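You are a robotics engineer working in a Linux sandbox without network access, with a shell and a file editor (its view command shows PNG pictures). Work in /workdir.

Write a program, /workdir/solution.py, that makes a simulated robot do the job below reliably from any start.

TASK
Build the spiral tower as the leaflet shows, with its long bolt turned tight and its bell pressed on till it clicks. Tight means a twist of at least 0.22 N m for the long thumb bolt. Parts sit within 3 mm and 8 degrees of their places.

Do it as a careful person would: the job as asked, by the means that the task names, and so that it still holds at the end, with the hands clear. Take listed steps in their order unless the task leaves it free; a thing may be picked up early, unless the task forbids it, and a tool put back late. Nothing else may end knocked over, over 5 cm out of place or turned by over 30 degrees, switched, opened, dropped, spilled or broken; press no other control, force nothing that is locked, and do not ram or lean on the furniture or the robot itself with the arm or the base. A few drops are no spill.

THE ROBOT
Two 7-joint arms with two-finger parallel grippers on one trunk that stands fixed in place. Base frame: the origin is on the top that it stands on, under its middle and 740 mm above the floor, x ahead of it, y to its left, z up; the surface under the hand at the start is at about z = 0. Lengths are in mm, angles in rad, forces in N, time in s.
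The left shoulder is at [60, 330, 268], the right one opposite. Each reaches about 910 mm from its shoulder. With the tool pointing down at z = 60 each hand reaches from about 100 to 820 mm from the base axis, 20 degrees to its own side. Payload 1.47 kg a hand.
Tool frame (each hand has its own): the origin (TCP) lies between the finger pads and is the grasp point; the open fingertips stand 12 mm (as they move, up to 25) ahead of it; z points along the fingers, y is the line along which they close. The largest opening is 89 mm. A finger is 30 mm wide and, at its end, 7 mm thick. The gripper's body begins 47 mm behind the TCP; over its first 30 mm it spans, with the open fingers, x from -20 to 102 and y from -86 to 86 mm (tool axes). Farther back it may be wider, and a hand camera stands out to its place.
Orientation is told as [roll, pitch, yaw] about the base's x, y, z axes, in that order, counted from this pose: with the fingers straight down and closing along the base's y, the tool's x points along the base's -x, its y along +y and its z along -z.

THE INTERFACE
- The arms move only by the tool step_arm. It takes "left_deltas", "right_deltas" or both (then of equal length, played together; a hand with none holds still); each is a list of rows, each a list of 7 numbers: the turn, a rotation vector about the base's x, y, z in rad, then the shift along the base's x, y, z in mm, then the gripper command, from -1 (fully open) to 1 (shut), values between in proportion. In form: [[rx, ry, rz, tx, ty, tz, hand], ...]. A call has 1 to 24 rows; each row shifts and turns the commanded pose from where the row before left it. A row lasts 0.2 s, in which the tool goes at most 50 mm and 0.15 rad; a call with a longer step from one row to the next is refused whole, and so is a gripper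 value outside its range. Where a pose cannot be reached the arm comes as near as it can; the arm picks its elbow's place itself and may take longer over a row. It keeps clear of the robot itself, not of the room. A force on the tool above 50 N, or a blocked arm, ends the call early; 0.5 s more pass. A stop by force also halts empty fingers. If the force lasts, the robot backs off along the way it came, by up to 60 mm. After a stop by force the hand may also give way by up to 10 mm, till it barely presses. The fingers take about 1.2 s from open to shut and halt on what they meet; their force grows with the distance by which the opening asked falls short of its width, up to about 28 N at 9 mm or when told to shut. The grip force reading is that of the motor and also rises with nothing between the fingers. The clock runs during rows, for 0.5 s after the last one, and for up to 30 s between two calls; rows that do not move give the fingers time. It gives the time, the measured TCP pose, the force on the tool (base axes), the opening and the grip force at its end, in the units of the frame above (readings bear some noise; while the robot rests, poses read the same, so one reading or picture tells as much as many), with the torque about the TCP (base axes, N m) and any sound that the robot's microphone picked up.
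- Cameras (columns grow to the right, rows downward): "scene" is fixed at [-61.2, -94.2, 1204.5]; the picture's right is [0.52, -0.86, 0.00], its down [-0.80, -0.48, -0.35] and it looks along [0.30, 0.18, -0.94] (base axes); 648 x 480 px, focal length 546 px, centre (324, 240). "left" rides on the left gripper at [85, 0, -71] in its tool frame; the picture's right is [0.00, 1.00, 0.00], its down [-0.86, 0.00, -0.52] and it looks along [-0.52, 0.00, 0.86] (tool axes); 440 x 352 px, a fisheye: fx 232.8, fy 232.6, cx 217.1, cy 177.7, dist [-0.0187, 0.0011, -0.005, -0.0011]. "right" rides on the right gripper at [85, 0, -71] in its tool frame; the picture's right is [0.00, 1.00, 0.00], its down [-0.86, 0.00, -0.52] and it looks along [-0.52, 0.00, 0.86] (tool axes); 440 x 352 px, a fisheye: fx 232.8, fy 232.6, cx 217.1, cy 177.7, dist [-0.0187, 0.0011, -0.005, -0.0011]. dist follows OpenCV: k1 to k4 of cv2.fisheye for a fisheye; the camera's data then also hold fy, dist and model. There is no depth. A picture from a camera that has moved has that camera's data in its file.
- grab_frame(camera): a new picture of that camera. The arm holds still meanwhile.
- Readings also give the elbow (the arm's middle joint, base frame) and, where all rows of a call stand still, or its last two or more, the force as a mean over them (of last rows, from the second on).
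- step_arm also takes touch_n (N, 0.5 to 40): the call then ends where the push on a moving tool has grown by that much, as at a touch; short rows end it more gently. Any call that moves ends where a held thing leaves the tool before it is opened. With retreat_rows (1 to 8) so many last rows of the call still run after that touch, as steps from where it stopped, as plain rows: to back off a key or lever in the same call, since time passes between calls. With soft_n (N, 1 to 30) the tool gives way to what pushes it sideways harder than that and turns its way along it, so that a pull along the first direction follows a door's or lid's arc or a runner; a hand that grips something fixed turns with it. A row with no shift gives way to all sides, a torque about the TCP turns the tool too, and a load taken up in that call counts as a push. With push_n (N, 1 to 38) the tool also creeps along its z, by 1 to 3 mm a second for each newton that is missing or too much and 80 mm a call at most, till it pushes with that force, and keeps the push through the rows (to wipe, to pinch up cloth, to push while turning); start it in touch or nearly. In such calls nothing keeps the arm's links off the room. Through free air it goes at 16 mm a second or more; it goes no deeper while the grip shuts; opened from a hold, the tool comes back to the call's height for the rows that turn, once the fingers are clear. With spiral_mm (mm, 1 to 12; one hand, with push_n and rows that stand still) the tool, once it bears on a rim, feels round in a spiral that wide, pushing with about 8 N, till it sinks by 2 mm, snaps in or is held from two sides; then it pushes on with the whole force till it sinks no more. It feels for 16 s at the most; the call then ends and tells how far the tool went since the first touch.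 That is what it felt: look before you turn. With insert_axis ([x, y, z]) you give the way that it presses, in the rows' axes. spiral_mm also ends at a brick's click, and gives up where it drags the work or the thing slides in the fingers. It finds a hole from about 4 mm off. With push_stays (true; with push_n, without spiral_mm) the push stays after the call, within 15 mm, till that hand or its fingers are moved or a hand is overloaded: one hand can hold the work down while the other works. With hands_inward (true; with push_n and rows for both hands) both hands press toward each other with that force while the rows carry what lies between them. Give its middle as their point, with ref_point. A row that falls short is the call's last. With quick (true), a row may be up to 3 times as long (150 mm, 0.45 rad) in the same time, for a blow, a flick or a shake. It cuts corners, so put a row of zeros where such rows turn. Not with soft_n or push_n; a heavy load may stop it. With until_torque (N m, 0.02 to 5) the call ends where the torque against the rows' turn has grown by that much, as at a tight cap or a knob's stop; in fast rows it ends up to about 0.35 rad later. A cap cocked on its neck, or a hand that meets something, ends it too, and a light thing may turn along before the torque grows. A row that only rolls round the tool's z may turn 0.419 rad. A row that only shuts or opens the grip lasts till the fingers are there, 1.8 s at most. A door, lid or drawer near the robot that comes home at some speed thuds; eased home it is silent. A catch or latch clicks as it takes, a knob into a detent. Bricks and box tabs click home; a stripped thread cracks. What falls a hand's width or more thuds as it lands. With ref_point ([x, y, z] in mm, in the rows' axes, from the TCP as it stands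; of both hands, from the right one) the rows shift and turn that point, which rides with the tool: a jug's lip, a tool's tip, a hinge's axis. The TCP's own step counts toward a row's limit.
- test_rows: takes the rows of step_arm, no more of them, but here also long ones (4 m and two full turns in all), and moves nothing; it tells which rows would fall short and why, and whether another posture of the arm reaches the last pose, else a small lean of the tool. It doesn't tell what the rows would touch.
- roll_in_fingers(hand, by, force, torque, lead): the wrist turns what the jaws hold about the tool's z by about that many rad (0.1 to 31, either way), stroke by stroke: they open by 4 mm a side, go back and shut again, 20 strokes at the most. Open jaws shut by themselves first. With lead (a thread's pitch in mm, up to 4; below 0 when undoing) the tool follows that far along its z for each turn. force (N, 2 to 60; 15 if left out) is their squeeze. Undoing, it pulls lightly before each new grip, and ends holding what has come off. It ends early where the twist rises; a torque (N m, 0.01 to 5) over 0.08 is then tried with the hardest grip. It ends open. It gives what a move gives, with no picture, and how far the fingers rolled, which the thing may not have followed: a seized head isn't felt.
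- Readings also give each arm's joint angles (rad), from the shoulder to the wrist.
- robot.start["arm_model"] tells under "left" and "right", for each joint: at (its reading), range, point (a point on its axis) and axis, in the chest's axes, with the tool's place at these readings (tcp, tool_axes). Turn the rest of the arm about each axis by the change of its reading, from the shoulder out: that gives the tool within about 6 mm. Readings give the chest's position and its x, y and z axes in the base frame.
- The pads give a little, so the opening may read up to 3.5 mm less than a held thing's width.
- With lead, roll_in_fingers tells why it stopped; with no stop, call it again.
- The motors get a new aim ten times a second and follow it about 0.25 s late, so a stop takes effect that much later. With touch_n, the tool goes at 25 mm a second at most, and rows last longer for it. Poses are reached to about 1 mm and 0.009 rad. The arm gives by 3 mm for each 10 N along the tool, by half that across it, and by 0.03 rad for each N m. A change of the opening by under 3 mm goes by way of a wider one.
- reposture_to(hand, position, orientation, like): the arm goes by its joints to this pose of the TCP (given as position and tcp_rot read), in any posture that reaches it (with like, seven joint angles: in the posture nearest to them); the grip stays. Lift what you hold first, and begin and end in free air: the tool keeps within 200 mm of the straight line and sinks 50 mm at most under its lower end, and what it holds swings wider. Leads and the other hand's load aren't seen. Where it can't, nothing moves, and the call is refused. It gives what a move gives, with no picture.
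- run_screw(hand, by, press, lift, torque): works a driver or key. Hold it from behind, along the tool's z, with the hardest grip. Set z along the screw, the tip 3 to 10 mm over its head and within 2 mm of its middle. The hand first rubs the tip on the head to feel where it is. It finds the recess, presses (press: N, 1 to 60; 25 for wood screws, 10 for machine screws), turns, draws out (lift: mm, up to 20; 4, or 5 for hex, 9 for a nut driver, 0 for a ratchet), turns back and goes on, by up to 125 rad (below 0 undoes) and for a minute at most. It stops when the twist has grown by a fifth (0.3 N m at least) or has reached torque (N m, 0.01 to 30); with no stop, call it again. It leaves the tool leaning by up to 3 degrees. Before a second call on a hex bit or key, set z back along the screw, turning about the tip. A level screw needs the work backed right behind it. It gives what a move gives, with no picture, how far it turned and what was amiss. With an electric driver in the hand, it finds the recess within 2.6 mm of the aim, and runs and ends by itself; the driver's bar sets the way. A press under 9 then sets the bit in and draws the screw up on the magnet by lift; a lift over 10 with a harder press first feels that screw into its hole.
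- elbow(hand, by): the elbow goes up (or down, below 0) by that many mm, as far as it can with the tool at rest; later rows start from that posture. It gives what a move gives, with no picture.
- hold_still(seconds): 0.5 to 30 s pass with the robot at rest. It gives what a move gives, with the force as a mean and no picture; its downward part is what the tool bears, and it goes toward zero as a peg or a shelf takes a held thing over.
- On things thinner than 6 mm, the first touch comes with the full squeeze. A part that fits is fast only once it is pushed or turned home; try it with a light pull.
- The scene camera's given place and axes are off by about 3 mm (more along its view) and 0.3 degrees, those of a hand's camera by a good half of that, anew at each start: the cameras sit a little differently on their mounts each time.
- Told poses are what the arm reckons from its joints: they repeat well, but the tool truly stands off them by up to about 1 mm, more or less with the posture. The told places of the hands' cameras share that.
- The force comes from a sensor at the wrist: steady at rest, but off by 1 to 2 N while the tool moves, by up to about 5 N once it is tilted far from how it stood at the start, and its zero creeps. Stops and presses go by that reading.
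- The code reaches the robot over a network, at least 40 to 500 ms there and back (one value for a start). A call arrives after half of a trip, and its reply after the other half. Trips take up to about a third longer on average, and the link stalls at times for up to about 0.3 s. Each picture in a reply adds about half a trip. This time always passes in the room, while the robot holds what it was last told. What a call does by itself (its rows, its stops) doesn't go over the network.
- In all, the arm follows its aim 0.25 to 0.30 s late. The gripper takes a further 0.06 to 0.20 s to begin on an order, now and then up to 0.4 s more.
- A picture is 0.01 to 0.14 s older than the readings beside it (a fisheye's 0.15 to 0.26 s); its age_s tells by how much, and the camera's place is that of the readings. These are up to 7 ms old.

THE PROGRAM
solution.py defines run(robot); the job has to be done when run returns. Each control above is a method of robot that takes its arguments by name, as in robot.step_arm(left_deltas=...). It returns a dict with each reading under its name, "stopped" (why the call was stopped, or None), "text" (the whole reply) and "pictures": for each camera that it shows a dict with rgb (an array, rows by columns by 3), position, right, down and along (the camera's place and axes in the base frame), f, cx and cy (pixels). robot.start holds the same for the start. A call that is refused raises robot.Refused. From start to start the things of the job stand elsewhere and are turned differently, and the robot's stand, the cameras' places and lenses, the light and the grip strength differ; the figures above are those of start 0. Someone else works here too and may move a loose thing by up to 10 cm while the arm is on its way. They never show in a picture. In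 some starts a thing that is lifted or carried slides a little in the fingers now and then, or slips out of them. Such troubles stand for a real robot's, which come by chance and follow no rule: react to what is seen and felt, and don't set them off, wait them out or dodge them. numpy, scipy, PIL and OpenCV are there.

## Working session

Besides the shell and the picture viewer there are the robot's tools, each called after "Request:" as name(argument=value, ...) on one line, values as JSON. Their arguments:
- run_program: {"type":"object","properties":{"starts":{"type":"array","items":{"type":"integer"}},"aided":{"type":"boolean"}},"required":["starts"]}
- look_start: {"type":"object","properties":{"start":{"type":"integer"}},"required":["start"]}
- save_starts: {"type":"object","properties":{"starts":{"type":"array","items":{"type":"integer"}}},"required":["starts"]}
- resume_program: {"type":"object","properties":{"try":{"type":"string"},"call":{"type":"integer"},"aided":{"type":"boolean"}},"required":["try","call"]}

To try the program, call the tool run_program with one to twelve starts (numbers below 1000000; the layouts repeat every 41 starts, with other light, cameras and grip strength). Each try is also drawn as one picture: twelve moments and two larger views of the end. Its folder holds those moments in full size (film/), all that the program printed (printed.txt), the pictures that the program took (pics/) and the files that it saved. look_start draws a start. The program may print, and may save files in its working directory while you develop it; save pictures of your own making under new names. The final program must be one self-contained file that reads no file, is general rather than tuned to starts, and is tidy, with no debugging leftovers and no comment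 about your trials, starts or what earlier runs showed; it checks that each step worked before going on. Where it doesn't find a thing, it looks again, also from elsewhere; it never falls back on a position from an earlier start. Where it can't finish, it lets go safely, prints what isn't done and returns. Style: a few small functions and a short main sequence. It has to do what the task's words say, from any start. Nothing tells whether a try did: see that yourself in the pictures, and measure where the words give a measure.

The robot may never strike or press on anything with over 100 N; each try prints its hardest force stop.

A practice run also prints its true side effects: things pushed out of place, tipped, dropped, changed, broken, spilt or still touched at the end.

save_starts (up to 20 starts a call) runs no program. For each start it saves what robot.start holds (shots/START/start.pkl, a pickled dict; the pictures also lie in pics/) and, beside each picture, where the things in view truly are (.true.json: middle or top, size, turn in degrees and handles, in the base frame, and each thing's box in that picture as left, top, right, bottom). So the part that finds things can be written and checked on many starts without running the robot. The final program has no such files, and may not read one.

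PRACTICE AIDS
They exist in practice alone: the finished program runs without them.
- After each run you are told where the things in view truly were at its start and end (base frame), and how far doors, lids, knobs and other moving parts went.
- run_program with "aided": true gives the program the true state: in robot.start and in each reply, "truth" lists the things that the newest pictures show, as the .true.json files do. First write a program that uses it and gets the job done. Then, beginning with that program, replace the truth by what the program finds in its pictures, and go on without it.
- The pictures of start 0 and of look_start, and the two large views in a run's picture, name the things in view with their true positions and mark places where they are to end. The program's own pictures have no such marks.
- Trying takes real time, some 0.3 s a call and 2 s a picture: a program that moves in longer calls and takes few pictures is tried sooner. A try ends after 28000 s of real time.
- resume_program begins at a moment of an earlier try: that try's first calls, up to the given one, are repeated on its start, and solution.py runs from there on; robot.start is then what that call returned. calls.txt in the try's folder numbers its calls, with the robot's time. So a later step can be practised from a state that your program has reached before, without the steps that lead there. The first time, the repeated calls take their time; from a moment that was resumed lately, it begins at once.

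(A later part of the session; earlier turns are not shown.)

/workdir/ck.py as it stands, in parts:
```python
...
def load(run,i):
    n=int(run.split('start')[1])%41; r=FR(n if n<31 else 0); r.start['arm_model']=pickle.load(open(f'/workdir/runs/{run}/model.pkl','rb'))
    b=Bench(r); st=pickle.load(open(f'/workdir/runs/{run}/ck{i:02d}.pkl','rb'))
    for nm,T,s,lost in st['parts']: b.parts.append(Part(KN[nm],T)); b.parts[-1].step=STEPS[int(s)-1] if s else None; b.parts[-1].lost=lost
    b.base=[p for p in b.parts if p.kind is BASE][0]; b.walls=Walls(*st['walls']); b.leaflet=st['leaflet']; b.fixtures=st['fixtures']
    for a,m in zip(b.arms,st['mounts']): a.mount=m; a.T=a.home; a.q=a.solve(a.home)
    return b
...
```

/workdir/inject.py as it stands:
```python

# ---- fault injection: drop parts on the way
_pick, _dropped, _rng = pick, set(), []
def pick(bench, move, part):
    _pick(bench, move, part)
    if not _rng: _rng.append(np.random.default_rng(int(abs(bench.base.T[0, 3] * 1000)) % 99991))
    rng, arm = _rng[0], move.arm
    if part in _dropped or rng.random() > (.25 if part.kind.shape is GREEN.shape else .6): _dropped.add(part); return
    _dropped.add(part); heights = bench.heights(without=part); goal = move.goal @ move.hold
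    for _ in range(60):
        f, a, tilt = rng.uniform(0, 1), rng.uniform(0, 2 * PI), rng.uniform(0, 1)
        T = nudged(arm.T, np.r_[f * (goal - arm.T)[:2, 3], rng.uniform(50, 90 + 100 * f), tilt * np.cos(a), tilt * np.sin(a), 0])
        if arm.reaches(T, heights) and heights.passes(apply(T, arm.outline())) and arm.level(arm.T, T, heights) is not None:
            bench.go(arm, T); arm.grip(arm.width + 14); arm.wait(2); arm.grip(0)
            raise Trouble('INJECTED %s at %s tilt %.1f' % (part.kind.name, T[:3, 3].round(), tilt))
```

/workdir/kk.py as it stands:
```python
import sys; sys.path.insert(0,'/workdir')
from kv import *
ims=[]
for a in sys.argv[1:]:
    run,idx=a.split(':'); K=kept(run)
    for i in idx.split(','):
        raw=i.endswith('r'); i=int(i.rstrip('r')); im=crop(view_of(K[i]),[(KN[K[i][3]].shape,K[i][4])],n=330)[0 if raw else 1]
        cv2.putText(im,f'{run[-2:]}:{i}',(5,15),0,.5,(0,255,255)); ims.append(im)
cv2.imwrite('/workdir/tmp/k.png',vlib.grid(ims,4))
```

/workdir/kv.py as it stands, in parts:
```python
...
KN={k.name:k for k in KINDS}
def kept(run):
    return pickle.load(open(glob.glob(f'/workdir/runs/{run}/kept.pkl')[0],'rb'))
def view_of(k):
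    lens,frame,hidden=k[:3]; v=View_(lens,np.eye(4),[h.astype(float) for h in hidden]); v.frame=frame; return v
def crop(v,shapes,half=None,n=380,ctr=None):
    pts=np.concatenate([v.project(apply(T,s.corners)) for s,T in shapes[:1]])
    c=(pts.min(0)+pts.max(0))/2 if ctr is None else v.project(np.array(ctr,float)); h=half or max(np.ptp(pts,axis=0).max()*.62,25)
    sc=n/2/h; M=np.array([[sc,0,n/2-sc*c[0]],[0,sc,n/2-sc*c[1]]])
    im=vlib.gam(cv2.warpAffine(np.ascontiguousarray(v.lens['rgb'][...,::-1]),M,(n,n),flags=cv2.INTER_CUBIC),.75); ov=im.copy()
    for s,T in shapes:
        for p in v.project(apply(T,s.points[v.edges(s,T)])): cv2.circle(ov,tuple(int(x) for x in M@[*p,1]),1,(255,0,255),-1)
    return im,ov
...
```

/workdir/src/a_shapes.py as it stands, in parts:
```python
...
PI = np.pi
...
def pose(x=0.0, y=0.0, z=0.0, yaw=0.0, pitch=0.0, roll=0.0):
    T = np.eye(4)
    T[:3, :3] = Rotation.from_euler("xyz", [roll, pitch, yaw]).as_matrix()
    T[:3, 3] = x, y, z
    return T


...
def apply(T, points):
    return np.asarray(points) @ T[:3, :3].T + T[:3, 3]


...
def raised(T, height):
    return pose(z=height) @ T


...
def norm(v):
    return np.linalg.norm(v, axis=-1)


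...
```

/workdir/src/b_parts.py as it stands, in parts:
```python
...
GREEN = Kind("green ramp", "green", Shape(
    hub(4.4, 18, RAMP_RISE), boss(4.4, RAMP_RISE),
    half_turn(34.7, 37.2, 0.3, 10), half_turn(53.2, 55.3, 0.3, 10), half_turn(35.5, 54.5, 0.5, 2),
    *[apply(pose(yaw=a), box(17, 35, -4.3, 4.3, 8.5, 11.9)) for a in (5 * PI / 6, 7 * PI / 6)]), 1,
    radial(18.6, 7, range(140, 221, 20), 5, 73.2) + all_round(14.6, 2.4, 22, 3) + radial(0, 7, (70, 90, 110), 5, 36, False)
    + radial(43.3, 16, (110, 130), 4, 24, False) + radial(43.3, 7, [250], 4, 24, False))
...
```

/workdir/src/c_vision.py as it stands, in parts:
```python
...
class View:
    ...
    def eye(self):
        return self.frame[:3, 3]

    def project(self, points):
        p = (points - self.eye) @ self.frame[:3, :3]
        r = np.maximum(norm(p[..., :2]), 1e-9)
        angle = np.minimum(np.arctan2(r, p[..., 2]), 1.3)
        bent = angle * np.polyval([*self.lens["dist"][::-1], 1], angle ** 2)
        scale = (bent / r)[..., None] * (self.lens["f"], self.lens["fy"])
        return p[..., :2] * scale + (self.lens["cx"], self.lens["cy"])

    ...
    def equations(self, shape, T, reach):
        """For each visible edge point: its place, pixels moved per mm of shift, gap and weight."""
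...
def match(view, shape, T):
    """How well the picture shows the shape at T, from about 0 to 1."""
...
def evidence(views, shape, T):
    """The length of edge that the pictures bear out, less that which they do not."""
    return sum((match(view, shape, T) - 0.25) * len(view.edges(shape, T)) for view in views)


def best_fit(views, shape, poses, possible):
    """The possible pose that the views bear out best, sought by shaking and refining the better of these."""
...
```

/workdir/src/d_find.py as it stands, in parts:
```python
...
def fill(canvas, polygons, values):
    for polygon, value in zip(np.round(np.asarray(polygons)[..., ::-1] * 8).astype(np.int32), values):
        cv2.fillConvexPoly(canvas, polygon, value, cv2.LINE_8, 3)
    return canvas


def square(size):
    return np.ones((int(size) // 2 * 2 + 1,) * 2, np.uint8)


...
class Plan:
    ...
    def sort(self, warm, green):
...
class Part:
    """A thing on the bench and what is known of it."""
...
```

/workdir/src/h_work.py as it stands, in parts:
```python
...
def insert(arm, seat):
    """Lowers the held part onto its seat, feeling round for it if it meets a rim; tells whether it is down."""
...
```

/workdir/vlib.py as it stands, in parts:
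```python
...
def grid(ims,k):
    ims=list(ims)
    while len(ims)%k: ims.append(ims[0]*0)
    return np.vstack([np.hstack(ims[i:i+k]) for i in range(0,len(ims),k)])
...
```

```bash
cd /workdir && cat > seg <<'E'
#!/bin/bash
# seg RUN_START from to : compact log
awk -v a=$2 -v b=$3 '$1+0>=a && $1+0<=b' runs/$1/log.txt | grep -v -e 'joints allow' -e '^  File' -e '^    ' -e '  swing' -e ' base 0' -e "> .*\['head pan, tilt: [^']*'\]$" | awk '{ if ($3=="examine") { k=$1; if (k==lastk) next; lastk=k }; print }' | sed -E 's#/[0-9]+ # #; s/ +/ /g; s/\[ /[/g; s/ \]/]/g; s/(\.[0-9])[0-9]([] ])/\1\2/g' | cut -c1-${W:-150}
E
chmod +x seg; ./seg 020_start6 60 275 | head -60
```

```text
61 136 down None [0.1 0.1 -0.2 -0. -0. -0.] [0.1 -0.3 0.3]
62 138 gripped 39.6
64 138 locate foot drum [0.7 0.6 0.6 0.6] [242.5 -252.8 4.0] [-0.4 0.2 0.0 0. 0. -0.0] #1
69 147 TROUBLE INJECTED foot drum at [309. -168. 91.] tilt 0.5
75 159 orange [('foot dr', 346, -196, 14, 62), ('foot dr', 346, -196, 14, 59), ('foot dr', 341, -196, 19, 28)]
84 178 examine foot drum 10 0.7 250 [346.2 -197.7 16.7] [0.0 -0.1 -0.9] #2
84 178 plan left 5.9 False 39.5 [-1.9 2.4 -6.8] [0.5 -0.5 0.7] [443.7 155.2 37.6] 0.36
89 208 locate foot drum [0.7 0.7 0.7 0.6] [346.0 -195.8 31.2] [-0.0 -0.2 -0.2 0. 0. 0.0] #5
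89 208 plan left 5.2 False 39.5 [-3.4 4.2 -6.8] [0.5 -0.5 0.7] [443.6 155.3 37.6] 0.36
93 226 down None [0.2 0.3 0.0 0.0 -0. -0.] [-0.4 -0.2 0.6]
94 228 gripped 39.6
96 230 locate foot drum [0.5 0.4 0.5 0.4] [348.3 -194.6 31.2] [2.2 1.2 0.0 -0. 0. -0.0] #6
101 239 in hand 39.6 0.6 [0.6 0.4 1. -0.0 0.0 0.] #7
103 244 lay None [-0.1 -0.7 -0.5 0. 0. 0.]
110 257 orange [('foot dr', 409, 121, 18, 67), ('foot dr', 410, 121, 18, 63), ('foot dr', 411, 123, 24, 33)]
119 272 examine foot drum 10 0.8 239 [410.4 121.7 18.9] [0.0 -0. -1.] #8
119 272 plan left 6.8 False 39.5 [-1.3 4.7 -13.6] [0.1 -0.6 0.7] [469.3 184.2 37.6] 0.36
123 301 locate foot drum [0.7 0.7 0.7 0.7] [410.2 122.1 34.0] [-0.0 0.3 0.1 -0. 0. 0.0] #11
123 301 plan left 6.2 False 39.5 [-1.3 4.7 -13.5] [0.1 -0.6 0.7] [468.5 184.4 37.6] 0.36
127 324 down None [-0.1 -0.2 -0.0 -0. -0. -0.] [0.1 0.2 -0.6]
128 326 gripped 39.6
130 327 locate foot drum [0.7 0.6 0.7 0.6] [409.6 120.1 34.0] [-0.6 -2.0 -0.0 -0. 0. 0.0] #12
131 329 REFUSED reposture_to it found no way there; nothing moved
135 337 in hand 39.6 0.7 [0.5 0.4 -0.5 -0.0 0.0 0.] #13
137 342 lay None [0.1 -0.1 0.1 0. -0. -0.]
144 355 orange [('foot dr', 478, 130, 18, 71), ('foot dr', 477, 131, 18, 66), ('foot dr', 473, 129, 24, 29)]
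153 370 examine foot drum 10 0.8 249 [478.4 130.5 19.2] [0. -0. -1.] #14
153 370 plan right 7.7 False 39.5 [-2.4 -4.2 -14.1] [0.3 0.6 0.7] [446.7 199.8 38.2] 0.27
158 404 locate foot drum [0.7 0.7 0.7 0.6] [477.6 130.8 33.9] [-0.7 0.2 -0.2 0. 0. 0.0] #17
158 404 plan left 5.0 False 39.5 [-3.3 -5.8 1.5] [0.2 0.3 0.9] [465.2 158.1 38.8] 0.12
163 430 locate foot drum [0.7 0.7 0.7 0.6] [478.3 130.4 33.9] [0.6 -0.4 -0. -0. -0. 0.0] #18
163 430 plan left 4.3 False 39.5 [-3.3 -5.8 1.5] [0.2 0.3 0.9] [437.1 186.1 38.8] 0.12
167 450 down None [0.2 0.2 -0.4 -0. -0. 0.] [-0.2 0.1 0.4]
168 452 gripped 40.0
170 453 locate foot drum [0.6 0.6 0.6 0.6] [478.9 129.6 33.9] [0.6 -0.8 0.0 0. 0. 0.0] #19
171 455 REFUSED reposture_to it found no way there; nothing moved
175 464 in hand 40.0 0.6 [0.8 0.3 -0.9 -0.0 -0.0 0.0] #20
177 469 lay None [-0.2 -0.5 -0.7 0. 0. -0.0]
184 482 orange [('foot dr', 441, 133, 18, 66), ('foot dr', 441, 134, 18, 62), ('foot dr', 438, 131, 24, 32)]
193 498 examine foot drum 10 0.8 239 [442.2 134.1 19.4] [0. -0. -1.] #21
193 498 plan left 7.2 False 39.5 [-2.4 4.1 -13.8] [0.3 -0.6 0.7] [466.2 156.9 37.6] 0.36
197 530 locate foot drum [0.7 0.6 0.7 0.6] [442.1 133.8 33.9] [0.0 -0.3 -0.3 -0. 0. 0.] #24
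197 530 plan left 6.8 False 39.5 [-2.4 4.1 -14.2] [0.3 -0.6 0.7] [466.1 156.9 37.6] 0.36
201 550 down None [-0.1 -0.2 -0.0 -0. 0. -0.] [-0.1 1. -0.4]
202 552 gripped 40.0
204 553 locate foot drum [0.6 0.6 0.6 0.5] [441.6 133.0 33.9] [-0.5 -0.8 0.0 0. -0. 0.0] #25
205 555 REFUSED reposture_to it found no way there; nothing moved
209 563 in hand 40.0 0.7 [-0.3 -0.1 -0.6 -0.0 0. 0.0] #26
211 568 lay None [-0.0 -0.3 -0.8 -0. 0. -0.]
218 582 orange [('foot dr', 456, 126, 18, 67), ('foot dr', 456, 126, 18, 65), ('foot dr', 459, 129, 24, 22)]
227 597 examine foot drum 10 0.8 239 [456.7 126.4 19.2] [0.0 0.0 -1.] #27
227 597 plan left 4.8 False 39.5 [0.0 -9.1 1.5] [-0. 0.5 0.8] [439.2 157.3 38.2] 0.27
231 625 locate foot drum [0.7 0.7 0.7 0.6] [456.0 126.4 33.9] [-0.5 0.0 -0.1 -0. 0. 0.0] #30
231 625 plan left 6.7 False 39.5 [0.0 -4.9 -13.2] [-0. 0.7 0.7] [466.6 156.8 37.6] 0.36
234 643 locate foot drum [0.7 0.6 0.7 0.6] [456.4 126.5 33.9] [0.4 0.0 -0. -0. 0. 0.0] #31
234 643 plan left 6.2 False 39.5 [0.0 -4.9 -13.2] [-0. 0.7 0.7] [466.4 156.9 37.6] 0.36
241 670 down None [-0.0 0.5 -1.2 -0. 0. 0.] [0. 0.7 -0.6]
242 672 gripped 39.6
244 673 locate foot drum [0.7 0.7 0.7 0.7] [456.6 124.0 33.9] [0.1 -2.4 -0.0 0. -0. 0.0] #32
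245 675 REFUSED reposture_to it found no way there; nothing moved
```

```bash
cd /workdir && cat > seg2 <<'E'
#!/bin/bash
./seg $1 $2 $3 | grep -v -e ' down None' -e ' gripped' -e ' in hand' -e ' locate ' -e REFUSED -e ' aim ' | awk '{ if ($3=="plan") { if (p) {sub(/^[^ ]* [^ ]* /,"",p)}; p=$0; next}; if (p) print p; p=""; print }' | sed -E "s/\[\('([^)]*)\), .*/[(\1)/; s/stopped in row.*too//" | cut -c1-130
E
chmod +x seg2; ./seg2 020_start2 141 260; echo; ./seg2 020_start11 126 270
```

```text
141 257 TROUBLE INJECTED catch cup at [385. -87. 180.] tilt 0.5
147 266 white [(catch c', 400, -84, 29, 66)
159 291 examine catch cup 1 0.6 293 [400. -84.2 29.8] [-0.0 0. -1.] #15
163 321 plan right 5.9 False 68.5 [-1.7 -6.3 -7.4] [0.2 0.8 0.4] [384.3 136.5 47.0] 0.36
180 362 lay None [-0.4 -0.3 -1.1 0. 0. 0.]
187 372 white [(catch c', 407, 124, 7, 88)
196 386 examine catch cup 10 0.8 294 [408.1 124.3 8.0] [-0.0 -0.0 -1.] #21
207 481 plan right 6.5 False 68.5 [-0.0 0.0 -9.4] [-0.2 -0.5 0.8] [375.9 144.1 48.1] 0.27
221 529 lay None [-0.2 0.2 -0.4 0. 0.0 0.]
223 531 > step_arm ["right hand out of reach, approached as far as the arm can: row 2 (row 2: the arm would meet the robot's body;
224 532 > step_arm ["right hand out of reach, approached as far as the arm can: row 1 (row 1: the arm would meet the robot's body;
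224 532 TROUBLE the hand fell short
229 541 white [(catch c', 348, 162, 7, 80)
238 555 examine catch cup 10 0.8 517 [349.2 162.9 7.8] [-0. 0. 1.] #29
242 569 plan left 1.5 True 68.5 [0. -0. 21.8] [0. 0. -1.] [376.5 26.8 21.8] 1.0
257 591 insert l changed [0.5 0.5 -0.5 -0. -0.0 -0.] [-1.1 0.8 0.6]

126 270 TROUBLE INJECTED catch cup at [260. -78. 176.] tilt 0.6
140 302 examine catch cup 1 0.0 223 [245.3 -68.7 19.4] [-0.3 -0.1 0.9] #12
143 310 white [(catch c', 244, -99, 29, 80)
154 338 examine catch cup 1 0.6 275 [244.9 -98.6 28.4] [0.0 0.0 -1.] #15
161 393 plan right 5.0 False 68.5 [0.5 -0.8 -11.2] [-0.3 0.6 0.7] [403.7 3.2 45.6] 0.45
178 448 lay None [-0.5 0.6 -1.3 -0. -0.0 0.]
185 457 white [(catch c', 396, 16, 7, 88)
196 485 examine catch cup 10 0.8 293 [396.1 18.0 5.8] [0.0 -0.0 -1.] #22
200 521 plan right 4.2 False 68.5 [-0.0 -0.0 -9.6] [0.5 -0.1 0.8] [403.1 31.0 48.1] 0.27
215 570 slid 0.6 [0.5 0.7 0.8 0.0 0. -0.] #28
217 576 lay None [0.0 -0.2 -1.2 -0. -0. 0.]
224 589 white [(catch c', 382, 33, 7, 80)
235 612 examine catch cup 10 0.8 518 [383.4 34.5 5.5] [-0.0 0.0 1.] #29
239 631 plan right 1.7 True 68.5 [-0. 0. 21.8] [-0. -0. -1.] [258.4 -64.2 22.3] 1.0
254 656 insert None [0.8 0.9 -0.9 -0. -0. -0.] [-1.1 -2.6 11.9]
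259 661 after [0.8 0.6 0.4] 0.8 [0.2 0.6 -0.4 -0. -0. 0.] #36
259 661 === step 2 chute
```

```bash
cd /workdir && ./seg2 020_start2 416 600; echo; ./seg2 020_start11 301 420; echo;  ./seg2 020_start11 488 640
```

```text
416 803 TROUBLE INJECTED green ramp at [338. 151. 127.] tilt 0.7
422 814 green [(green r', 341, 192, 6, 60)
431 829 examine green ramp 16 0.5 1011 [343.0 192.8 13.5] [0.0 0.0 -1.] #66
435 864 plan left 5.5 False 36 [4.8 -1.7 -15.7] [-0.6 0.2 0.7] [383.0 155.0 60.8] 0.45
444 891 TROUBLE the fingers missed the green ramp
450 899 green [(green r', 341, 190, 6, 57)
459 914 examine green ramp 16 0.5 1000 [342.4 191.4 13.3] [0.1 0.0 -0.9] #71
463 949 plan left 6.1 False 73.2 [-13.4 -12.4 -14.7] [-0.4 0.5 0.7] [355.0 155.9 59.9] 0.45
473 976 TROUBLE the fingers missed the green ramp
479 983 green [(green r', 338, 188, 6, 58)
488 998 examine green ramp 16 0.5 1001 [340.1 189.5 13.2] [0.0 0.0 -0.9] #76
492 1032 plan left 6.6 False 36 [5.2 1.6 -18.8] [-0.6 -0.2 0.7] [389.2 152.2 62.0] 0.45
504 1063 slid 0.3 [-4.4 0.4 3.6 0.0 -0.1 -0.] #82
504 1063 TROUBLE the green ramp has slid in the fingers
510 1072 lay None [0.1 -0.6 -1.5 -0. -0. -0.]
517 1084 green [(green r', 395, 159, 6, 64)
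526 1098 examine green ramp 16 0.7 1010 [396.3 159.7 7.2] [0.0 0.0 -0.9] #84
531 1134 plan right 4.6 False 73.2 [-18.4 -2.4 -12.2] [-0. -0.5 0.8] [275.2 125.6 66.4] 0.36
549 1174 lay None [0.1 -0.2 -0.7 -0. -0. -0.]
556 1186 green [(green r', 282, 137, 6, 65)
565 1201 examine green ramp 16 0.6 888 [283.1 137.7 11.5] [-0. 0. 1.] #90
570 1226 plan right 1.8 True 73.2 [-17.4 6.3 19.5] [0. -0. -1.] [329.3 -72.4 93.9] 1.0
589 1253 insert l change [0.1 0.8 0.4 0. -0. 0.] [0.5 -0.3 1.]
593 1256 after [0.6 0.3 0.2] 0.6 [-0.5 0.5 0.7 0.0 0.0 -0.] #97
593 1256 === step 8 white ramp

301 731 TROUBLE INJECTED green ramp at [226. 121. 109.] tilt 0.3
307 743 green [(green r', 233, 121, 6, 58)
316 761 examine green ramp 16 0.5 961 [233.0 127.8 18.8] [-0.1 -0.2 -0.9] #44
320 799 plan left 6.0 False 73.2 [-18.6 6.4 -9.5] [-0. -0.9 0.4] [395.6 53.5 64.1] 0.45
334 838 lay None [0.4 -0. -1.2 0.0 0. 0.]
340 847 green [(green r', 384, 92, 6, 66)
351 872 examine green ramp 16 0.7 962 [385.3 92.8 5.7] [0.0 -0.1 -0.9] #50
359 929 plan left 5.0 False 73.2 [-17.1 7.0 -13.5] [-0.2 -0.6 0.7] [393.1 20.8 63.5] 0.45
374 974 lay None [0.0 -0.0 -1.1 0.0 -0.0 0.]
381 983 green [(green r', 402, 5, 6, 61)
391 1006 examine green ramp 16 0.6 882 [402.7 7.1 9.6] [-0.0 0.0 1.] #57
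395 1028 plan right 2.6 True 73.2 [-19.1 -1.6 19.5] [-0. 0. -1.] [192.9 23.8 46.0] 1.0
414 1060 insert l change [0.5 0.6 0.4 0. 0. 0.] [1.2 0.9 -0.5]
418 1063 after [0.7 0.4 0.2] 0.7 [-0.1 0.0 0.7 -0. 0.0 -0.0] #64
418 1063 === step 4 white ramp

488 1178 TROUBLE INJECTED white ramp at [297. 311. 116.] tilt 0.7
494 1188 white [(white r', 277, 292, 10, 57)
506 1212 examine white ramp 14 0.6 962 [279.7 292.0 10.9] [-0.0 -0.0 -1.] #77
510 1247 plan left 5.7 False 73.2 [-17.2 7.1 -14.7] [-0.2 -0.6 0.7] [396.2 58.7 63.5] 0.45
518 1272 TROUBLE the fingers missed the white ramp
525 1286 white [(white r', 284, 294, 10, 57)
536 1306 examine white ramp 14 0.6 967 [284.4 294.7 10.9] [-0.0 -0.1 -1.] #82
541 1346 plan right 7.2 False 36 [11.6 4.5 -15.2] [-0.8 -0.3 0.4] [367.5 92.9 62.0] 0.45
558 1391 lay None [0.4 0.1 -1.2 0. -0. -0.]
560 1394 > step_arm ['right hand out of reach, approached as far as the arm can: row 3 (row 3: the arm would meet the other arm; s
561 1396 > step_arm ['right hand out of reach, approached as far as the arm can: row 1 (row 1: the arm would meet the other arm; s
561 1396 TROUBLE the hand fell short
562 1397 > step_arm ['right hand out of reach, approached as far as the arm can: row 1 (row 1: the arm would meet the other arm; s
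573 1409 white []
585 1422 white []
600 1439 > step_arm ['right hand out of reach, approached as far as the arm can: row 1 (row 1: the arm would meet the other arm; s
602 1442 > step_arm ['right hand out of reach, approached as far as the arm can: row 1 (row 1: the arm would meet the other arm; s
610 1451 > step_arm ['right hand out of reach, approached as far as the arm can: row 1 (row 1: the arm would meet the other arm; s
612 1453 > step_arm ['right hand out of reach, approached as far as the arm can: row 1 (row 1: the arm would meet the other arm; s
```

```bash
cd /workdir && for a in "020_start2 435 444" "020_start2 463 473" "020_start11 510 518" "020_start10 553 564" "020_start4 420 432" "020_start11 55 65"; do echo "-- $a"; ./seg $a | grep -v -e TROUBLE | tail -5; done
```

```text
-- 020_start2 435 444
435 864 locate green ramp [0.4 0.4 0.4 0.4] [356.8 194.0 23.8] [-3.6 -2.6 -1.9 0. -0. 0.0] #69
435 864 plan left 5.5 False 36 [4.8 -1.7 -15.7] [-0.6 0.2 0.7] [383.0 155.0 60.8] 0.45
441 889 down None [0.5 0.1 1.7 0. -0. -0.] [-0.8 0.9 4.3]
442 890 gripped 38.8
444 891 locate green ramp [0.1 0.1 0.1 0.1] [356.7 191.1 23.8] [-0.0 -3. 0.0 -0. 0. -0.1] #70
-- 020_start2 463 473
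463 949 locate green ramp [0.4 0.4 0.4 0.4] [355.5 193.3 24.8] [-3.0 -4.1 -1.6 0. 0. 0.0] #74
463 949 plan left 6.1 False 73.2 [-13.4 -12.4 -14.7] [-0.4 0.5 0.7] [355.0 155.9 59.9] 0.45
470 973 down None [0.4 0.0 -0.1 -0. -0. -0.] [-0.6 0.6 0.7]
471 975 gripped 74.1
473 976 locate green ramp [0.1 0.1 0.1 0.1] [354.8 194.2 24.0] [-0.6 0.8 -0.8 0.0 -0.0 0.0] #75
-- 020_start11 510 518
510 1247 locate white ramp [0.5 0.5 0.5 0.4] [295.3 284.7 22.8] [-1.3 0. 0.5 -0. 0. 0.0] #80
510 1247 plan left 5.7 False 73.2 [-17.2 7.1 -14.7] [-0.2 -0.6 0.7] [396.2 58.7 63.5] 0.45
515 1269 down None [0.1 -0.2 0.5 -0. 0. 0.0] [-0.7 -0.7 -0.5]
516 1271 gripped 66.0
518 1272 locate white ramp [0.3 0.3 0.3 0.3] [298.4 281.5 22.8] [3.0 -3.1 -0.0 -0. -0. -0.0] #81
-- 020_start10 553 564
554 1167 locate green ramp [0.7 0.6 0.6 0.6] [389.3 58.3 4.0] [-0.2 -0.2 -0.1 -0. 0. -0.] #82
554 1167 plan left 1.8 True 73.2 [-14.2 -11.9 19.5] [-0. 0. -1.] [324.3 -147.1 69.9] 1.0
561 1177 down None [0.2 0.8 -0.5 -0. 0. 0.] [-0.3 0. -0.1]
562 1179 gripped 0.0
564 1180 locate green ramp [0.0 -0.0 0. -0.0] [392.3 55.5 4.] [3.0 -2.7 -0.0 -0. -0. 0.1] #83
-- 020_start4 420 432
424 839 locate green ramp [0.6 0.6 0.6 0.5] [364.0 328.0 25.5] [-1.3 0.2 -0.5 0. 0. -0.] #67
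424 839 plan left 5.0 False 73.2 [-13.7 12.3 -14.5] [-0.4 -0.5 0.7] [338.9 -9.6 62.9] 0.45
429 860 down None [0.2 -0.1 -0.1 0.0 0. 0.] [0.9 -0.9 0.3]
430 862 gripped 66.1
432 862 locate green ramp [0.4 0.4 0.4 0.3] [361.2 330.2 25.5] [-2.8 2.1 -0.0 -0. 0. 0.0] #68
-- 020_start11 55 65
55 132 locate foot drum [0.7 0.6 0.7 0.6] [352.7 -377.6 4.0] [-0.2 1.3 0.0 0. 0. -0.0] #0
55 132 plan right 1.0 True 39.5 [-0. 0. 31.9] [-0. -0. -1.] [191.3 24.0 22.0] 1.0
62 144 down None [0.5 -0.6 0.4 0. -0. 0.] [0.3 0.2 -0.2]
63 146 gripped 0.0
65 147 locate foot drum [0.0 -0.0 0. -0.0] [356.0 -374.2 4.] [3.3 3.4 -0.0 0. -0. 0.1] #1
```

```bash
cd /workdir && ./seg 020_start4 398 424; echo ...; ./seg2 020_start4 433 645
```

```text
399 772 after [0.6 0.5 0.4] 0.6 [-0.2 -0.0 -0.1 -0. -0.0 -0.0] #62
399 772 === step 3 green ramp
399 772 plan left 1.8 True 73.2 [-14.2 -11.9 19.5] [0. -0. -1.] [317.7 124.7 45.8] 1.0
404 781 locate green ramp [0.1 0.1 0.1 0.0] [373.8 335.0 4.] [-7.4 -7.0 0. 0. -0. 0.1] #63
408 785 green [('green r', 346, 326, 10, 62), ('green r', 347, 326, 15, 61)]
420 805 examine green ramp 16 0.6 963 [347.5 326.6 13.9] [0.0 -0.0 -1.] #64
420 805 plan left 5.8 False 73.2 [-13.7 12.3 -13.9] [-0.4 -0.5 0.7] [338.9 -9.7 62.9] 0.45
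424 839 locate green ramp [0.6 0.6 0.6 0.5] [364.0 328.0 25.5] [-1.3 0.2 -0.5 0. 0. -0.] #67
424 839 plan left 5.0 False 73.2 [-13.7 12.3 -14.5] [-0.4 -0.5 0.7] [338.9 -9.6 62.9] 0.45
...
438 871 green [(green r', 350, 328, 10, 63)
449 889 examine green ramp 16 0.6 960 [350.4 328.3 10.9] [0.0 -0.0 -1.] #69
457 950 plan right 5.0 False 73.2 [-13.9 12.3 -11.7] [-0.4 -0.5 0.7] [377.9 -16.1 62.9] 0.45
473 990 lay None [0.0 0.5 -0.2 -0. 0. 0.0]
480 1002 green [(green r', 409, 46, 6, 53)
491 1023 examine green ramp 16 0.5 1002 [406.2 44.1 13.9] [-0.1 0.1 -0.9] #76
496 1061 plan left 6.1 False 73.2 [-13.2 -12.1 -13.8] [-0.4 0.5 0.7] [375.9 -15.7 59.9] 0.45
510 1097 lay None [0.2 0.1 -0.7 -0. 0. -0.]
517 1104 green [(green r', 357, -29, 6, 65)
527 1124 examine green ramp 16 0.7 972 [357.8 -28.9 8.0] [-0.0 -0.0 -1.] #82
532 1164 plan left 5.9 False 73.2 [-10.0 16.8 -10.5] [-0.5 -0.6 0.4] [368.1 -1.8 62.9] 0.45
549 1202 lay None [-1.0 -0.3 -1.0 0. 0. -0.]
556 1211 green [(green r', 392, 32, 10, 56)
566 1231 examine green ramp 16 0.5 830 [391.5 30.4 15.8] [0.0 -0.0 1.] #88
570 1254 plan right 1.7 True 73.2 [-14.2 -11.9 19.5] [0. -0. -1.] [317.7 124.7 45.8] 1.0
589 1281 insert None [1.3 1.7 0.2 0. 0. -0.] [-0.9 -1.7 11.4]
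595 1286 after [0.0 0.0 0.0] 0.0 [-0.1 0.0 -0.0 -0. 0. 0.] #95
605 1304 after [0.2 0.2 0.1] 0.2 [0.0 0.4 1.1 0. -0.0 -0.] #96
605 1304 after [0.2 0.1 0.1] 0.2 [-0.3 -0.0 0.0 -0. -0. 0.0] #97
605 1304 after [0.2 0.2 0.1] 0.2 [-0.4 -0.4 0.7 0. 0.0 0.0] #98
605 1304 TROUBLE the green ramp does not sit on its seat
614 1322 examine green ramp 1 0.1 788 [335.1 125.9 51.0] [-0.0 -0. 1.] #99
617 1337 green [(green r', 357, 123, 28, 41)
626 1352 examine green ramp 1 0.4 1012 [356.6 124.5 38.4] [-0.2 0.1 -0.9] #102
626 1352 plan right 7.1 False 73.2 [-15.2 10.5 -14.5] [-0.2 -0.7 0.5] [351.4 -16.3 45.6] 0.54
627 1376 Traceback (most recent call last):
627 1376 === step 99 end
630 1382 orbit #105
633 1385 orbit #106
636 1388 orbit #107
639 1394 orbit #108
642 1400 orbit #109
```

```bash
cd /workdir && OMP_NUM_THREADS=1 python kk.py 020_start4:63r,64,67,68,88,92,93,94r,95r,96r,102,103r; grep -E '^(39[0-9]|40[0-9]|57[0-9]|58[0-9]) ' runs/020_start4/log.txt | grep -E '^5' | cut -c1-170
```

```text
570 1254/1907 locate green ramp [0.55 0.54 0.59 0.54] [406.93  34.85   4.2 ] [-2.53  0.59  0.    0.   -0.   -0.06] #91
570 1254/1908 plan right 1.77 True 73.2 [-14.25 -11.96  19.57] [ 0. -0. -1.] [317.76 124.7   45.89] 1.0
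577 1264/1915 down None [ 0.24 -0.7   0.37  0.    0.   -0.  ] [-0.5  0.  -0.3]
578 1266/1916 gripped 74.5
580 1267/1919 locate green ramp [0.38 0.34 0.46 0.42] [408.12  33.81   4.21] [ 1.19 -1.04  0.   -0.   -0.   -0.03] #92
584 1274/1929 in hand 74.5 0.46 [-0.42  0.43  0.68 -0.02 -0.01 -0.  ] #93
584 1274/1929 base 0.77 318 [0.19 0.62 0.09]
584 1274/1929 aim 0.57 245 [-0.04 -0.48  0.02] #94
589 1281/1939 insert None [ 1.35  1.7   0.21  0.    0.   -0.  ] [-0.9 -1.7 11.4]
```

View /workdir/tmp/k.png

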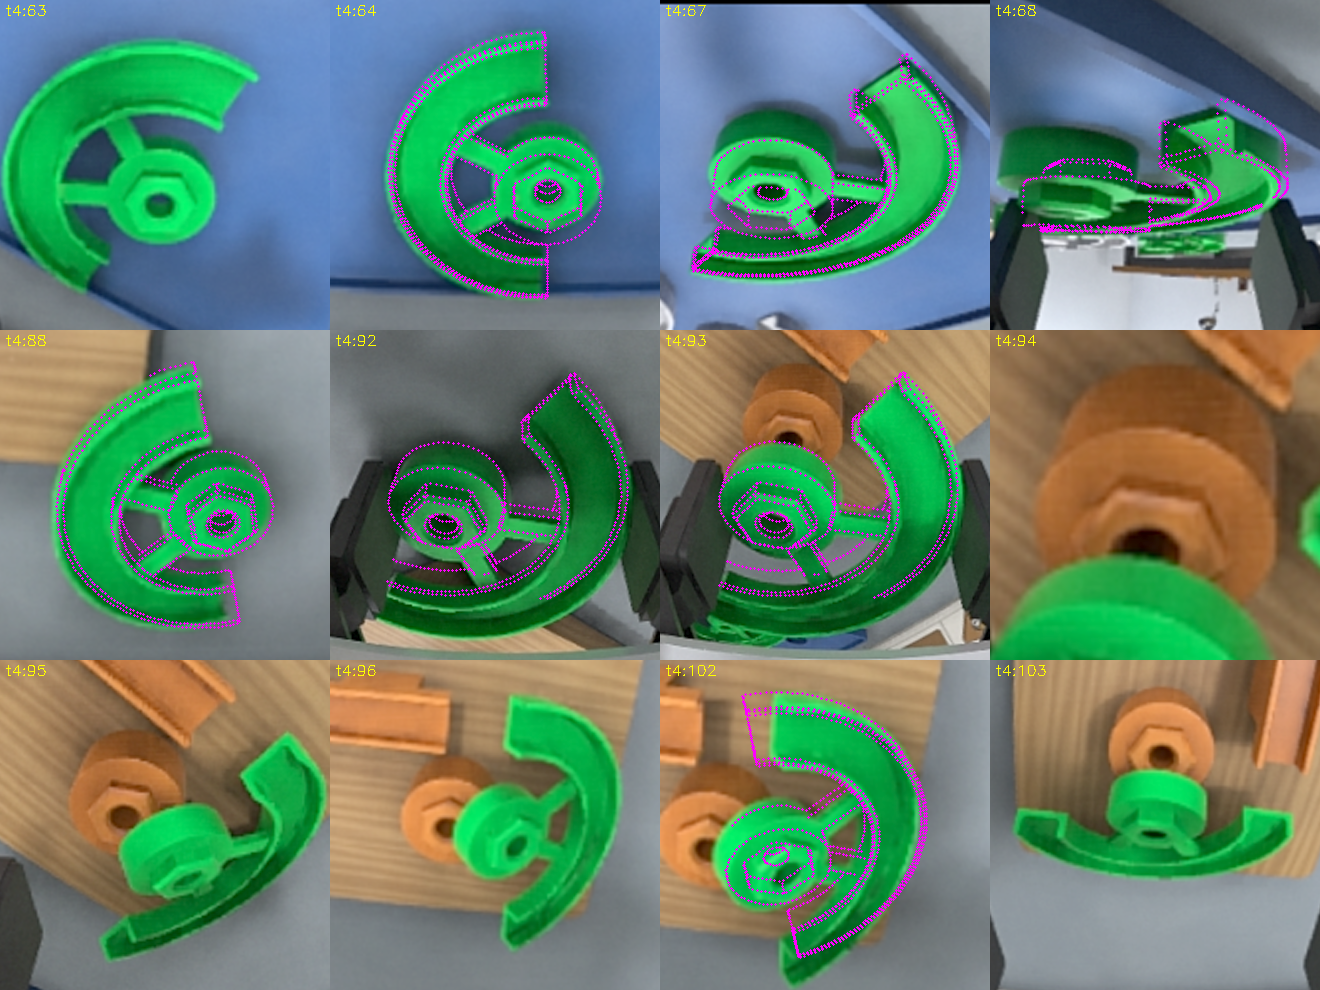

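```bash
cd /workdir && cat > exam.py <<'E'
"""offline: all examine groups of some runs"""
from kv import *
import re
def groups(run):
    K=kept(run); G={}
    for l in open(f'/workdir/runs/{run}/log.txt'):
        w=l.split()
        if len(w)>3 and w[2]=='examine': G.setdefault((w[0],w[1]),[]).append(int(l.split('#')[1]))
    return [(run,ids,KN[K[ids[0]][3]],K[ids[0]][4],[view_of(K[i]) for i in ids]) for ids in G.values()]
def flipx(kind,T):
    m=Part(kind,np.eye(4)).middle; return T@pose(*m)@pose(roll=PI)@pose(*-m)
if __name__=='__main__':
  for run in sys.argv[1:]:
    for run,ids,kind,T,views in groups(run):
        if kind.shape is not GREEN.shape: continue
        out=[]
        for S in (T,flipx(kind,T)):
            B=best_fit(views,kind.shape,[S,raised(S,3),raised(S,-3)],lambda T:True)
            out.append(f'up{B[2,2]:5.2f} low{apply(B,kind.shape.corners)[:,2].min():5.1f} ev{evidence(views,kind.shape,B):5.0f} m'+str(np.array([match(v,kind.shape,B) for v in views])))
        print(run[-7:],ids[0],f'was up{T[2,2]:5.2f} ev{evidence(views,kind.shape,T):5.0f} |',' | '.join(out),flush=True)
E
grep -n "View_" vlib.py src/*.py dev.py kv.py | head -3; OMP_NUM_THREADS=1 timeout 550 python exam.py 020_start4 020_start2
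```

```text
dev.py:24:def View_(c,M,hidden=()): return _View(c,types.SimpleNamespace(mount=M),hidden)
kv.py:7:    lens,frame,hidden=k[:3]; v=View_(lens,np.eye(4),[h.astype(float) for h in hidden]); v.frame=frame; return v
kv.py:20:    v=View_(c,M); v.hidden=[hand_tris(v.told@inv(CAMF),w),ROBOT]; return v
_start4 64 was up-1.00 ev 1260 | up-1.00 low  3.6 ev 1283 m[0.7  0.65 0.73] | up 1.00 low  3.6 ev 1191 m[0.7  0.67 0.74]
_start4 69 was up-1.00 ev 1215 | up-1.00 low  4.7 ev 1277 m[0.69 0.67 0.73] | up 1.00 low  3.6 ev 1185 m[0.7  0.66 0.73]
_start4 76 was up-0.98 ev  903 | up-0.97 low  1.8 ev  995 m[0.57 0.54 0.64] | up 0.91 low -0.3 ev 1164 m[0.67 0.67 0.68]
_start4 82 was up-1.00 ev 1417 | up-0.99 low  0.6 ev 1421 m[0.74 0.74 0.71] | up 0.99 low -3.1 ev 1002 m[0.66 0.61 0.6 ]
_start4 88 was up 1.00 ev  867 | up 0.98 low -0.1 ev 1159 m[0.7  0.68 0.71] | up-0.99 low  0.7 ev 1111 m[0.65 0.6  0.66]
_start4 99 was up 1.00 ev  -49 | up 1.00 low 35.1 ev  -10 m[0.19 0.28 0.27] | up-0.93 low  4.9 ev   55 m[0.24 0.26 0.32]
_start4 102 was up-0.95 ev  341 | up-0.95 low 24.0 ev  671 m[0.52 0.39 0.52] | up 0.85 low 18.2 ev  437 m[0.53 0.31 0.38]
_start2 66 was up-1.00 ev 1074 | up-1.00 low  0.7 ev 1135 m[0.61 0.63 0.67] | up 0.98 low  1.6 ev 1163 m[0.67 0.68 0.71]
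_start2 71 was up-0.99 ev 1093 | up-0.99 low -0.6 ev 1180 m[0.59 0.67 0.69] | up 0.96 low  0.3 ev 1191 m[0.68 0.68 0.72]
_start2 76 was up-0.99 ev  322 | up-0.99 low  0.7 ev  350 m[0.6] | up 0.96 low  1.0 ev  380 m[0.66]
_start2 77 was up-0.99 ev  779 | up-0.99 low -1.0 ev  834 m[0.67 0.69] | up 0.97 low  1.0 ev  784 m[0.68 0.71]
_start2 84 was up-0.99 ev 1412 | up-0.99 low  0.2 ev 1409 m[0.72 0.76 0.71] | up 0.99 low -3.5 ev 1004 m[0.6  0.67 0.59]
_start2 90 was up 1.00 ev 1214 | up 1.00 low  0.1 ev 1218 m[0.69 0.71 0.7 ] | up-1.00 low -1.1 ev 1250 m[0.67 0.67 0.67]
```

```bash
cd /workdir && cat > tmp/t2.py <<'E'
import sys; sys.path.insert(0,'/workdir')
from exam import *
D=[]
for run in ['020_start4','020_start2','020_start9','020_start10','020_start11','019_start7']:
    gs=[g for g in groups(run) if g[2].shape is GREEN.shape and len(g[4])>=2]
    for run,ids,kind,T,views in gs[:3] if run=='019_start7' else gs:
        H=[best_fit(views,kind.shape,[S,raised(S,3),raised(S,-3)],lambda T:True) for S in (T,flipx(kind,T))]
        H.sort(key=lambda T:-T[2,2]); D.append((run,ids,kind.name,H))
pickle.dump(D,open('/workdir/tmp/flip.pkl','wb')); print(len(D))
E
OMP_NUM_THREADS=1 timeout 570 python tmp/t2.py
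cat > tmp/t3.py <<'E'
import sys; sys.path.insert(0,'/workdir')
from exam import *
D=pickle.load(open('/workdir/tmp/flip.pkl','rb')); KK={}
def shading(view,shape,T):
    tris,normals=apply(T,shape.tris),shape.normals@T[:3,:3].T
    order=np.argsort(-norm(tris.mean(1)-view.eye)); order=order[np.linalg.det(tris[order]-view.eye)<0]
    face=fill(np.zeros(view.rgb.shape[:2],np.float32),view.project(tris[order])[...,::-1],(order+1).tolist()).astype(int)
    inside=cv2.erode((face>0).astype(np.uint8),square(3))>0
    N=cv2.GaussianBlur(np.c_[normals,normals[:,2]**2][face-1].astype(np.float32)*(face>0)[...,None],(0,0),0.9)
    X=np.c_[N[inside],np.ones(inside.sum())]; y=view.tone.mean(2)[inside]
    return 1-np.var(y-X@np.linalg.lstsq(X,y,rcond=None)[0])/np.var(y)
def strict(view,shape,T):
    p,s,g,w=view.equations(shape,T,2); return w.mean()
ims=[]
for run,ids,name,H in D:
    K=KK.setdefault(run,None) or kept(run); KK[run]=K; views=[view_of(K[i]) for i in ids]; sh=GREEN.shape
    f=lambda fn:[np.mean([fn(v,sh,T) for v in views]) for T in H]
    m,s,st=f(match),f(shading),f(strict)
    print(run[-7:],ids[0],name[0],'z',np.array([T[2,2] for T in H]),'m',np.array(m),'shade',np.array(s),'strict',np.array(st),'UP' if s[0]>s[1] else 'DOWN')
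    im=crop(views[0],[(sh,H[0])],n=165)[0]; cv2.putText(im,f'{run[-2:]}:{ids[0]} '+('UP' if s[0]>s[1] else 'DOWN'),(3,12),0,.45,(0,0,255)); ims.append(im)
cv2.imwrite('/workdir/tmp/k.png',vlib.grid(ims,8))
E
OMP_NUM_THREADS=1 python tmp/t3.py
```

```text
Traceback (most recent call last):
  File "/workdir/tmp/t3.py", line 3, in <module>
    D=pickle.load(open('/workdir/tmp/flip.pkl','rb')); KK={}
                  ~~~~^^^^^^^^^^^^^^^^^^^^^^^^^^^^^^
FileNotFoundError: [Errno 2] No such file or directory: '/workdir/tmp/flip.pkl'
```

```bash
cd /workdir && cat > tmp/t2.py <<'E'
import sys; sys.path.insert(0,'/workdir')
from exam import *
D=[]
for run in sys.argv[2:]:
    gs=[g for g in groups(run) if g[2].shape is GREEN.shape and len(g[4])>=2]
    for run,ids,kind,T,views in gs[:3] if run=='019_start7' else gs[:7]:
        t0=time.time()
        H=[best_fit(views,kind.shape,[S,raised(S,3),raised(S,-3)],lambda T:True) for S in (T,flipx(kind,T))]
        H.sort(key=lambda T:-T[2,2]); D.append((run,ids,kind.name,H)); print(run,ids,round(time.time()-t0),flush=True)
        pickle.dump(D,open(f'/workdir/tmp/flip{sys.argv[1]}.pkl','wb'))
E
export OMP_NUM_THREADS=1; (timeout 560 python tmp/t2.py a 020_start4 020_start9 019_start7 > tmp/a.log &  timeout 560 python tmp/t2.py b 020_start2 020_start10 020_start11 > tmp/b.log; wait); wc -l tmp/a.log tmp/b.log; tail -1 tmp/a.log
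sed -i "s#D=pickle.load(open('/workdir/tmp/flip.pkl','rb'))#D=sum((pickle.load(open(f'/workdir/tmp/flip{c}.pkl','rb')) for c in 'ab'),[])#" tmp/t3.py; python tmp/t3.py
```

```text
 14 tmp/a.log
 17 tmp/b.log
 31 total
019_start7 [48, 49, 50] 16
_start4 64 g z [ 1. -1.] m [0.7  0.69] shade [0.43 0.16] strict [0.39 0.33] UP
_start4 69 g z [ 1. -1.] m [0.7  0.69] shade [0.42 0.15] strict [0.4  0.33] UP
_start4 76 g z [ 0.91 -0.97] m [0.67 0.59] shade [0.11 0.08] strict [0.38 0.28] UP
_start4 82 g z [ 0.99 -0.99] m [0.62 0.73] shade [0.18 0.43] strict [0.35 0.39] DOWN
_start4 88 g z [ 0.98 -0.99] m [0.69 0.64] shade [0.25 0.14] strict [0.44 0.34] UP
_start4 99 g z [ 1.   -0.93] m [0.24 0.28] shade [0.12 0.17] strict [0.22 0.2 ] DOWN
_start4 102 g z [ 0.85 -0.95] m [0.41 0.48] shade [0.08 0.06] strict [0.23 0.22] UP
_start9 25 w z [ 0.99 -0.99] m [0.71 0.71] shade [0.52 0.17] strict [0.42 0.37] UP
_start9 40 w z [ 1. -1.] m [0.7  0.71] shade [0.5  0.08] strict [0.43 0.36] UP
_start9 50 g z [ 0.96 -0.94] m [0.66 0.6 ] shade [0.26 0.09] strict [0.35 0.32] UP
_start9 61 w z [ 1. -1.] m [0.71 0.7 ] shade [0.64 0.17] strict [0.42 0.32] UP
_start7 22 w z [ 1. -1.] m [0.69 0.68] shade [0.46 0.08] strict [0.31 0.29] UP
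_start7 42 g z [ 1. -1.] m [0.69 0.67] shade [0.27 0.08] strict [0.39 0.3 ] UP
_start7 48 g z [ 1. -1.] m [0.68 0.67] shade [0.25 0.08] strict [0.37 0.27] UP
_start2 66 g z [ 0.98 -1.  ] m [0.68 0.64] shade [0.28 0.11] strict [0.34 0.27] UP
_start2 71 g z [ 0.96 -0.99] m [0.69 0.65] shade [0.3  0.11] strict [0.38 0.28] UP
_start2 77 g z [ 0.97 -0.99] m [0.69 0.68] shade [0.26 0.07] strict [0.37 0.26] UP
_start2 84 g z [ 0.99 -0.99] m [0.62 0.73] shade [0.15 0.48] strict [0.29 0.33] DOWN
_start2 90 g z [ 1. -1.] m [0.7  0.67] shade [0.38 0.05] strict [0.38 0.3 ] UP
start10 46 g z [ 1. -1.] m [0.71 0.68] shade [0.4  0.05] strict [0.44 0.34] UP
start10 61 g z [ 1. -1.] m [0.67 0.66] shade [0.34 0.07] strict [0.37 0.3 ] UP
start10 67 g z [ 0.99 -0.99] m [0.59 0.71] shade [0.22 0.49] strict [0.29 0.36] DOWN
start10 73 g z [ 0.99 -0.99] m [0.61 0.72] shade [0.17 0.51] strict [0.32 0.38] DOWN
start10 79 g z [ 1. -1.] m [0.7  0.67] shade [0.35 0.1 ] strict [0.41 0.32] UP
start10 84 g z [ 1. -1.] m [0.68 0.67] shade [0.39 0.06] strict [0.4  0.32] UP
start10 89 g z [ 1. -1.] m [0.69 0.68] shade [0.37 0.08] strict [0.41 0.32] UP
start11 44 g z [ 0.96 -0.9 ] m [0.56 0.55] shade [0.19 0.15] strict [0.3  0.29] UP
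start11 50 g z [ 0.99 -0.99] m [0.59 0.71] shade [0.19 0.46] strict [0.29 0.32] DOWN
start11 57 g z [ 1. -1.] m [0.69 0.67] shade [0.3  0.11] strict [0.37 0.33] UP
start11 77 w z [ 1. -1.] m [0.65 0.65] shade [0.38 0.11] strict [0.3  0.28] UP
start11 82 w z [ 1. -1.] m [0.66 0.67] shade [0.39 0.13] strict [0.3  0.27] UP
```

View /workdir/tmp/k.png

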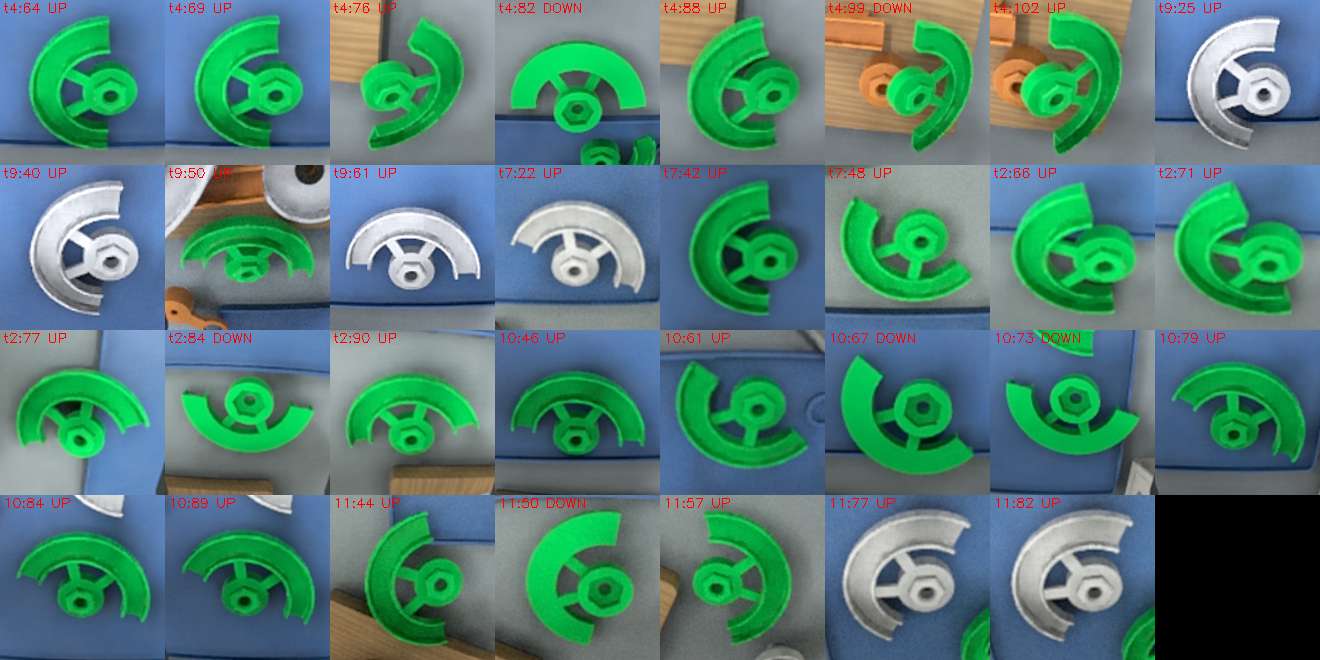

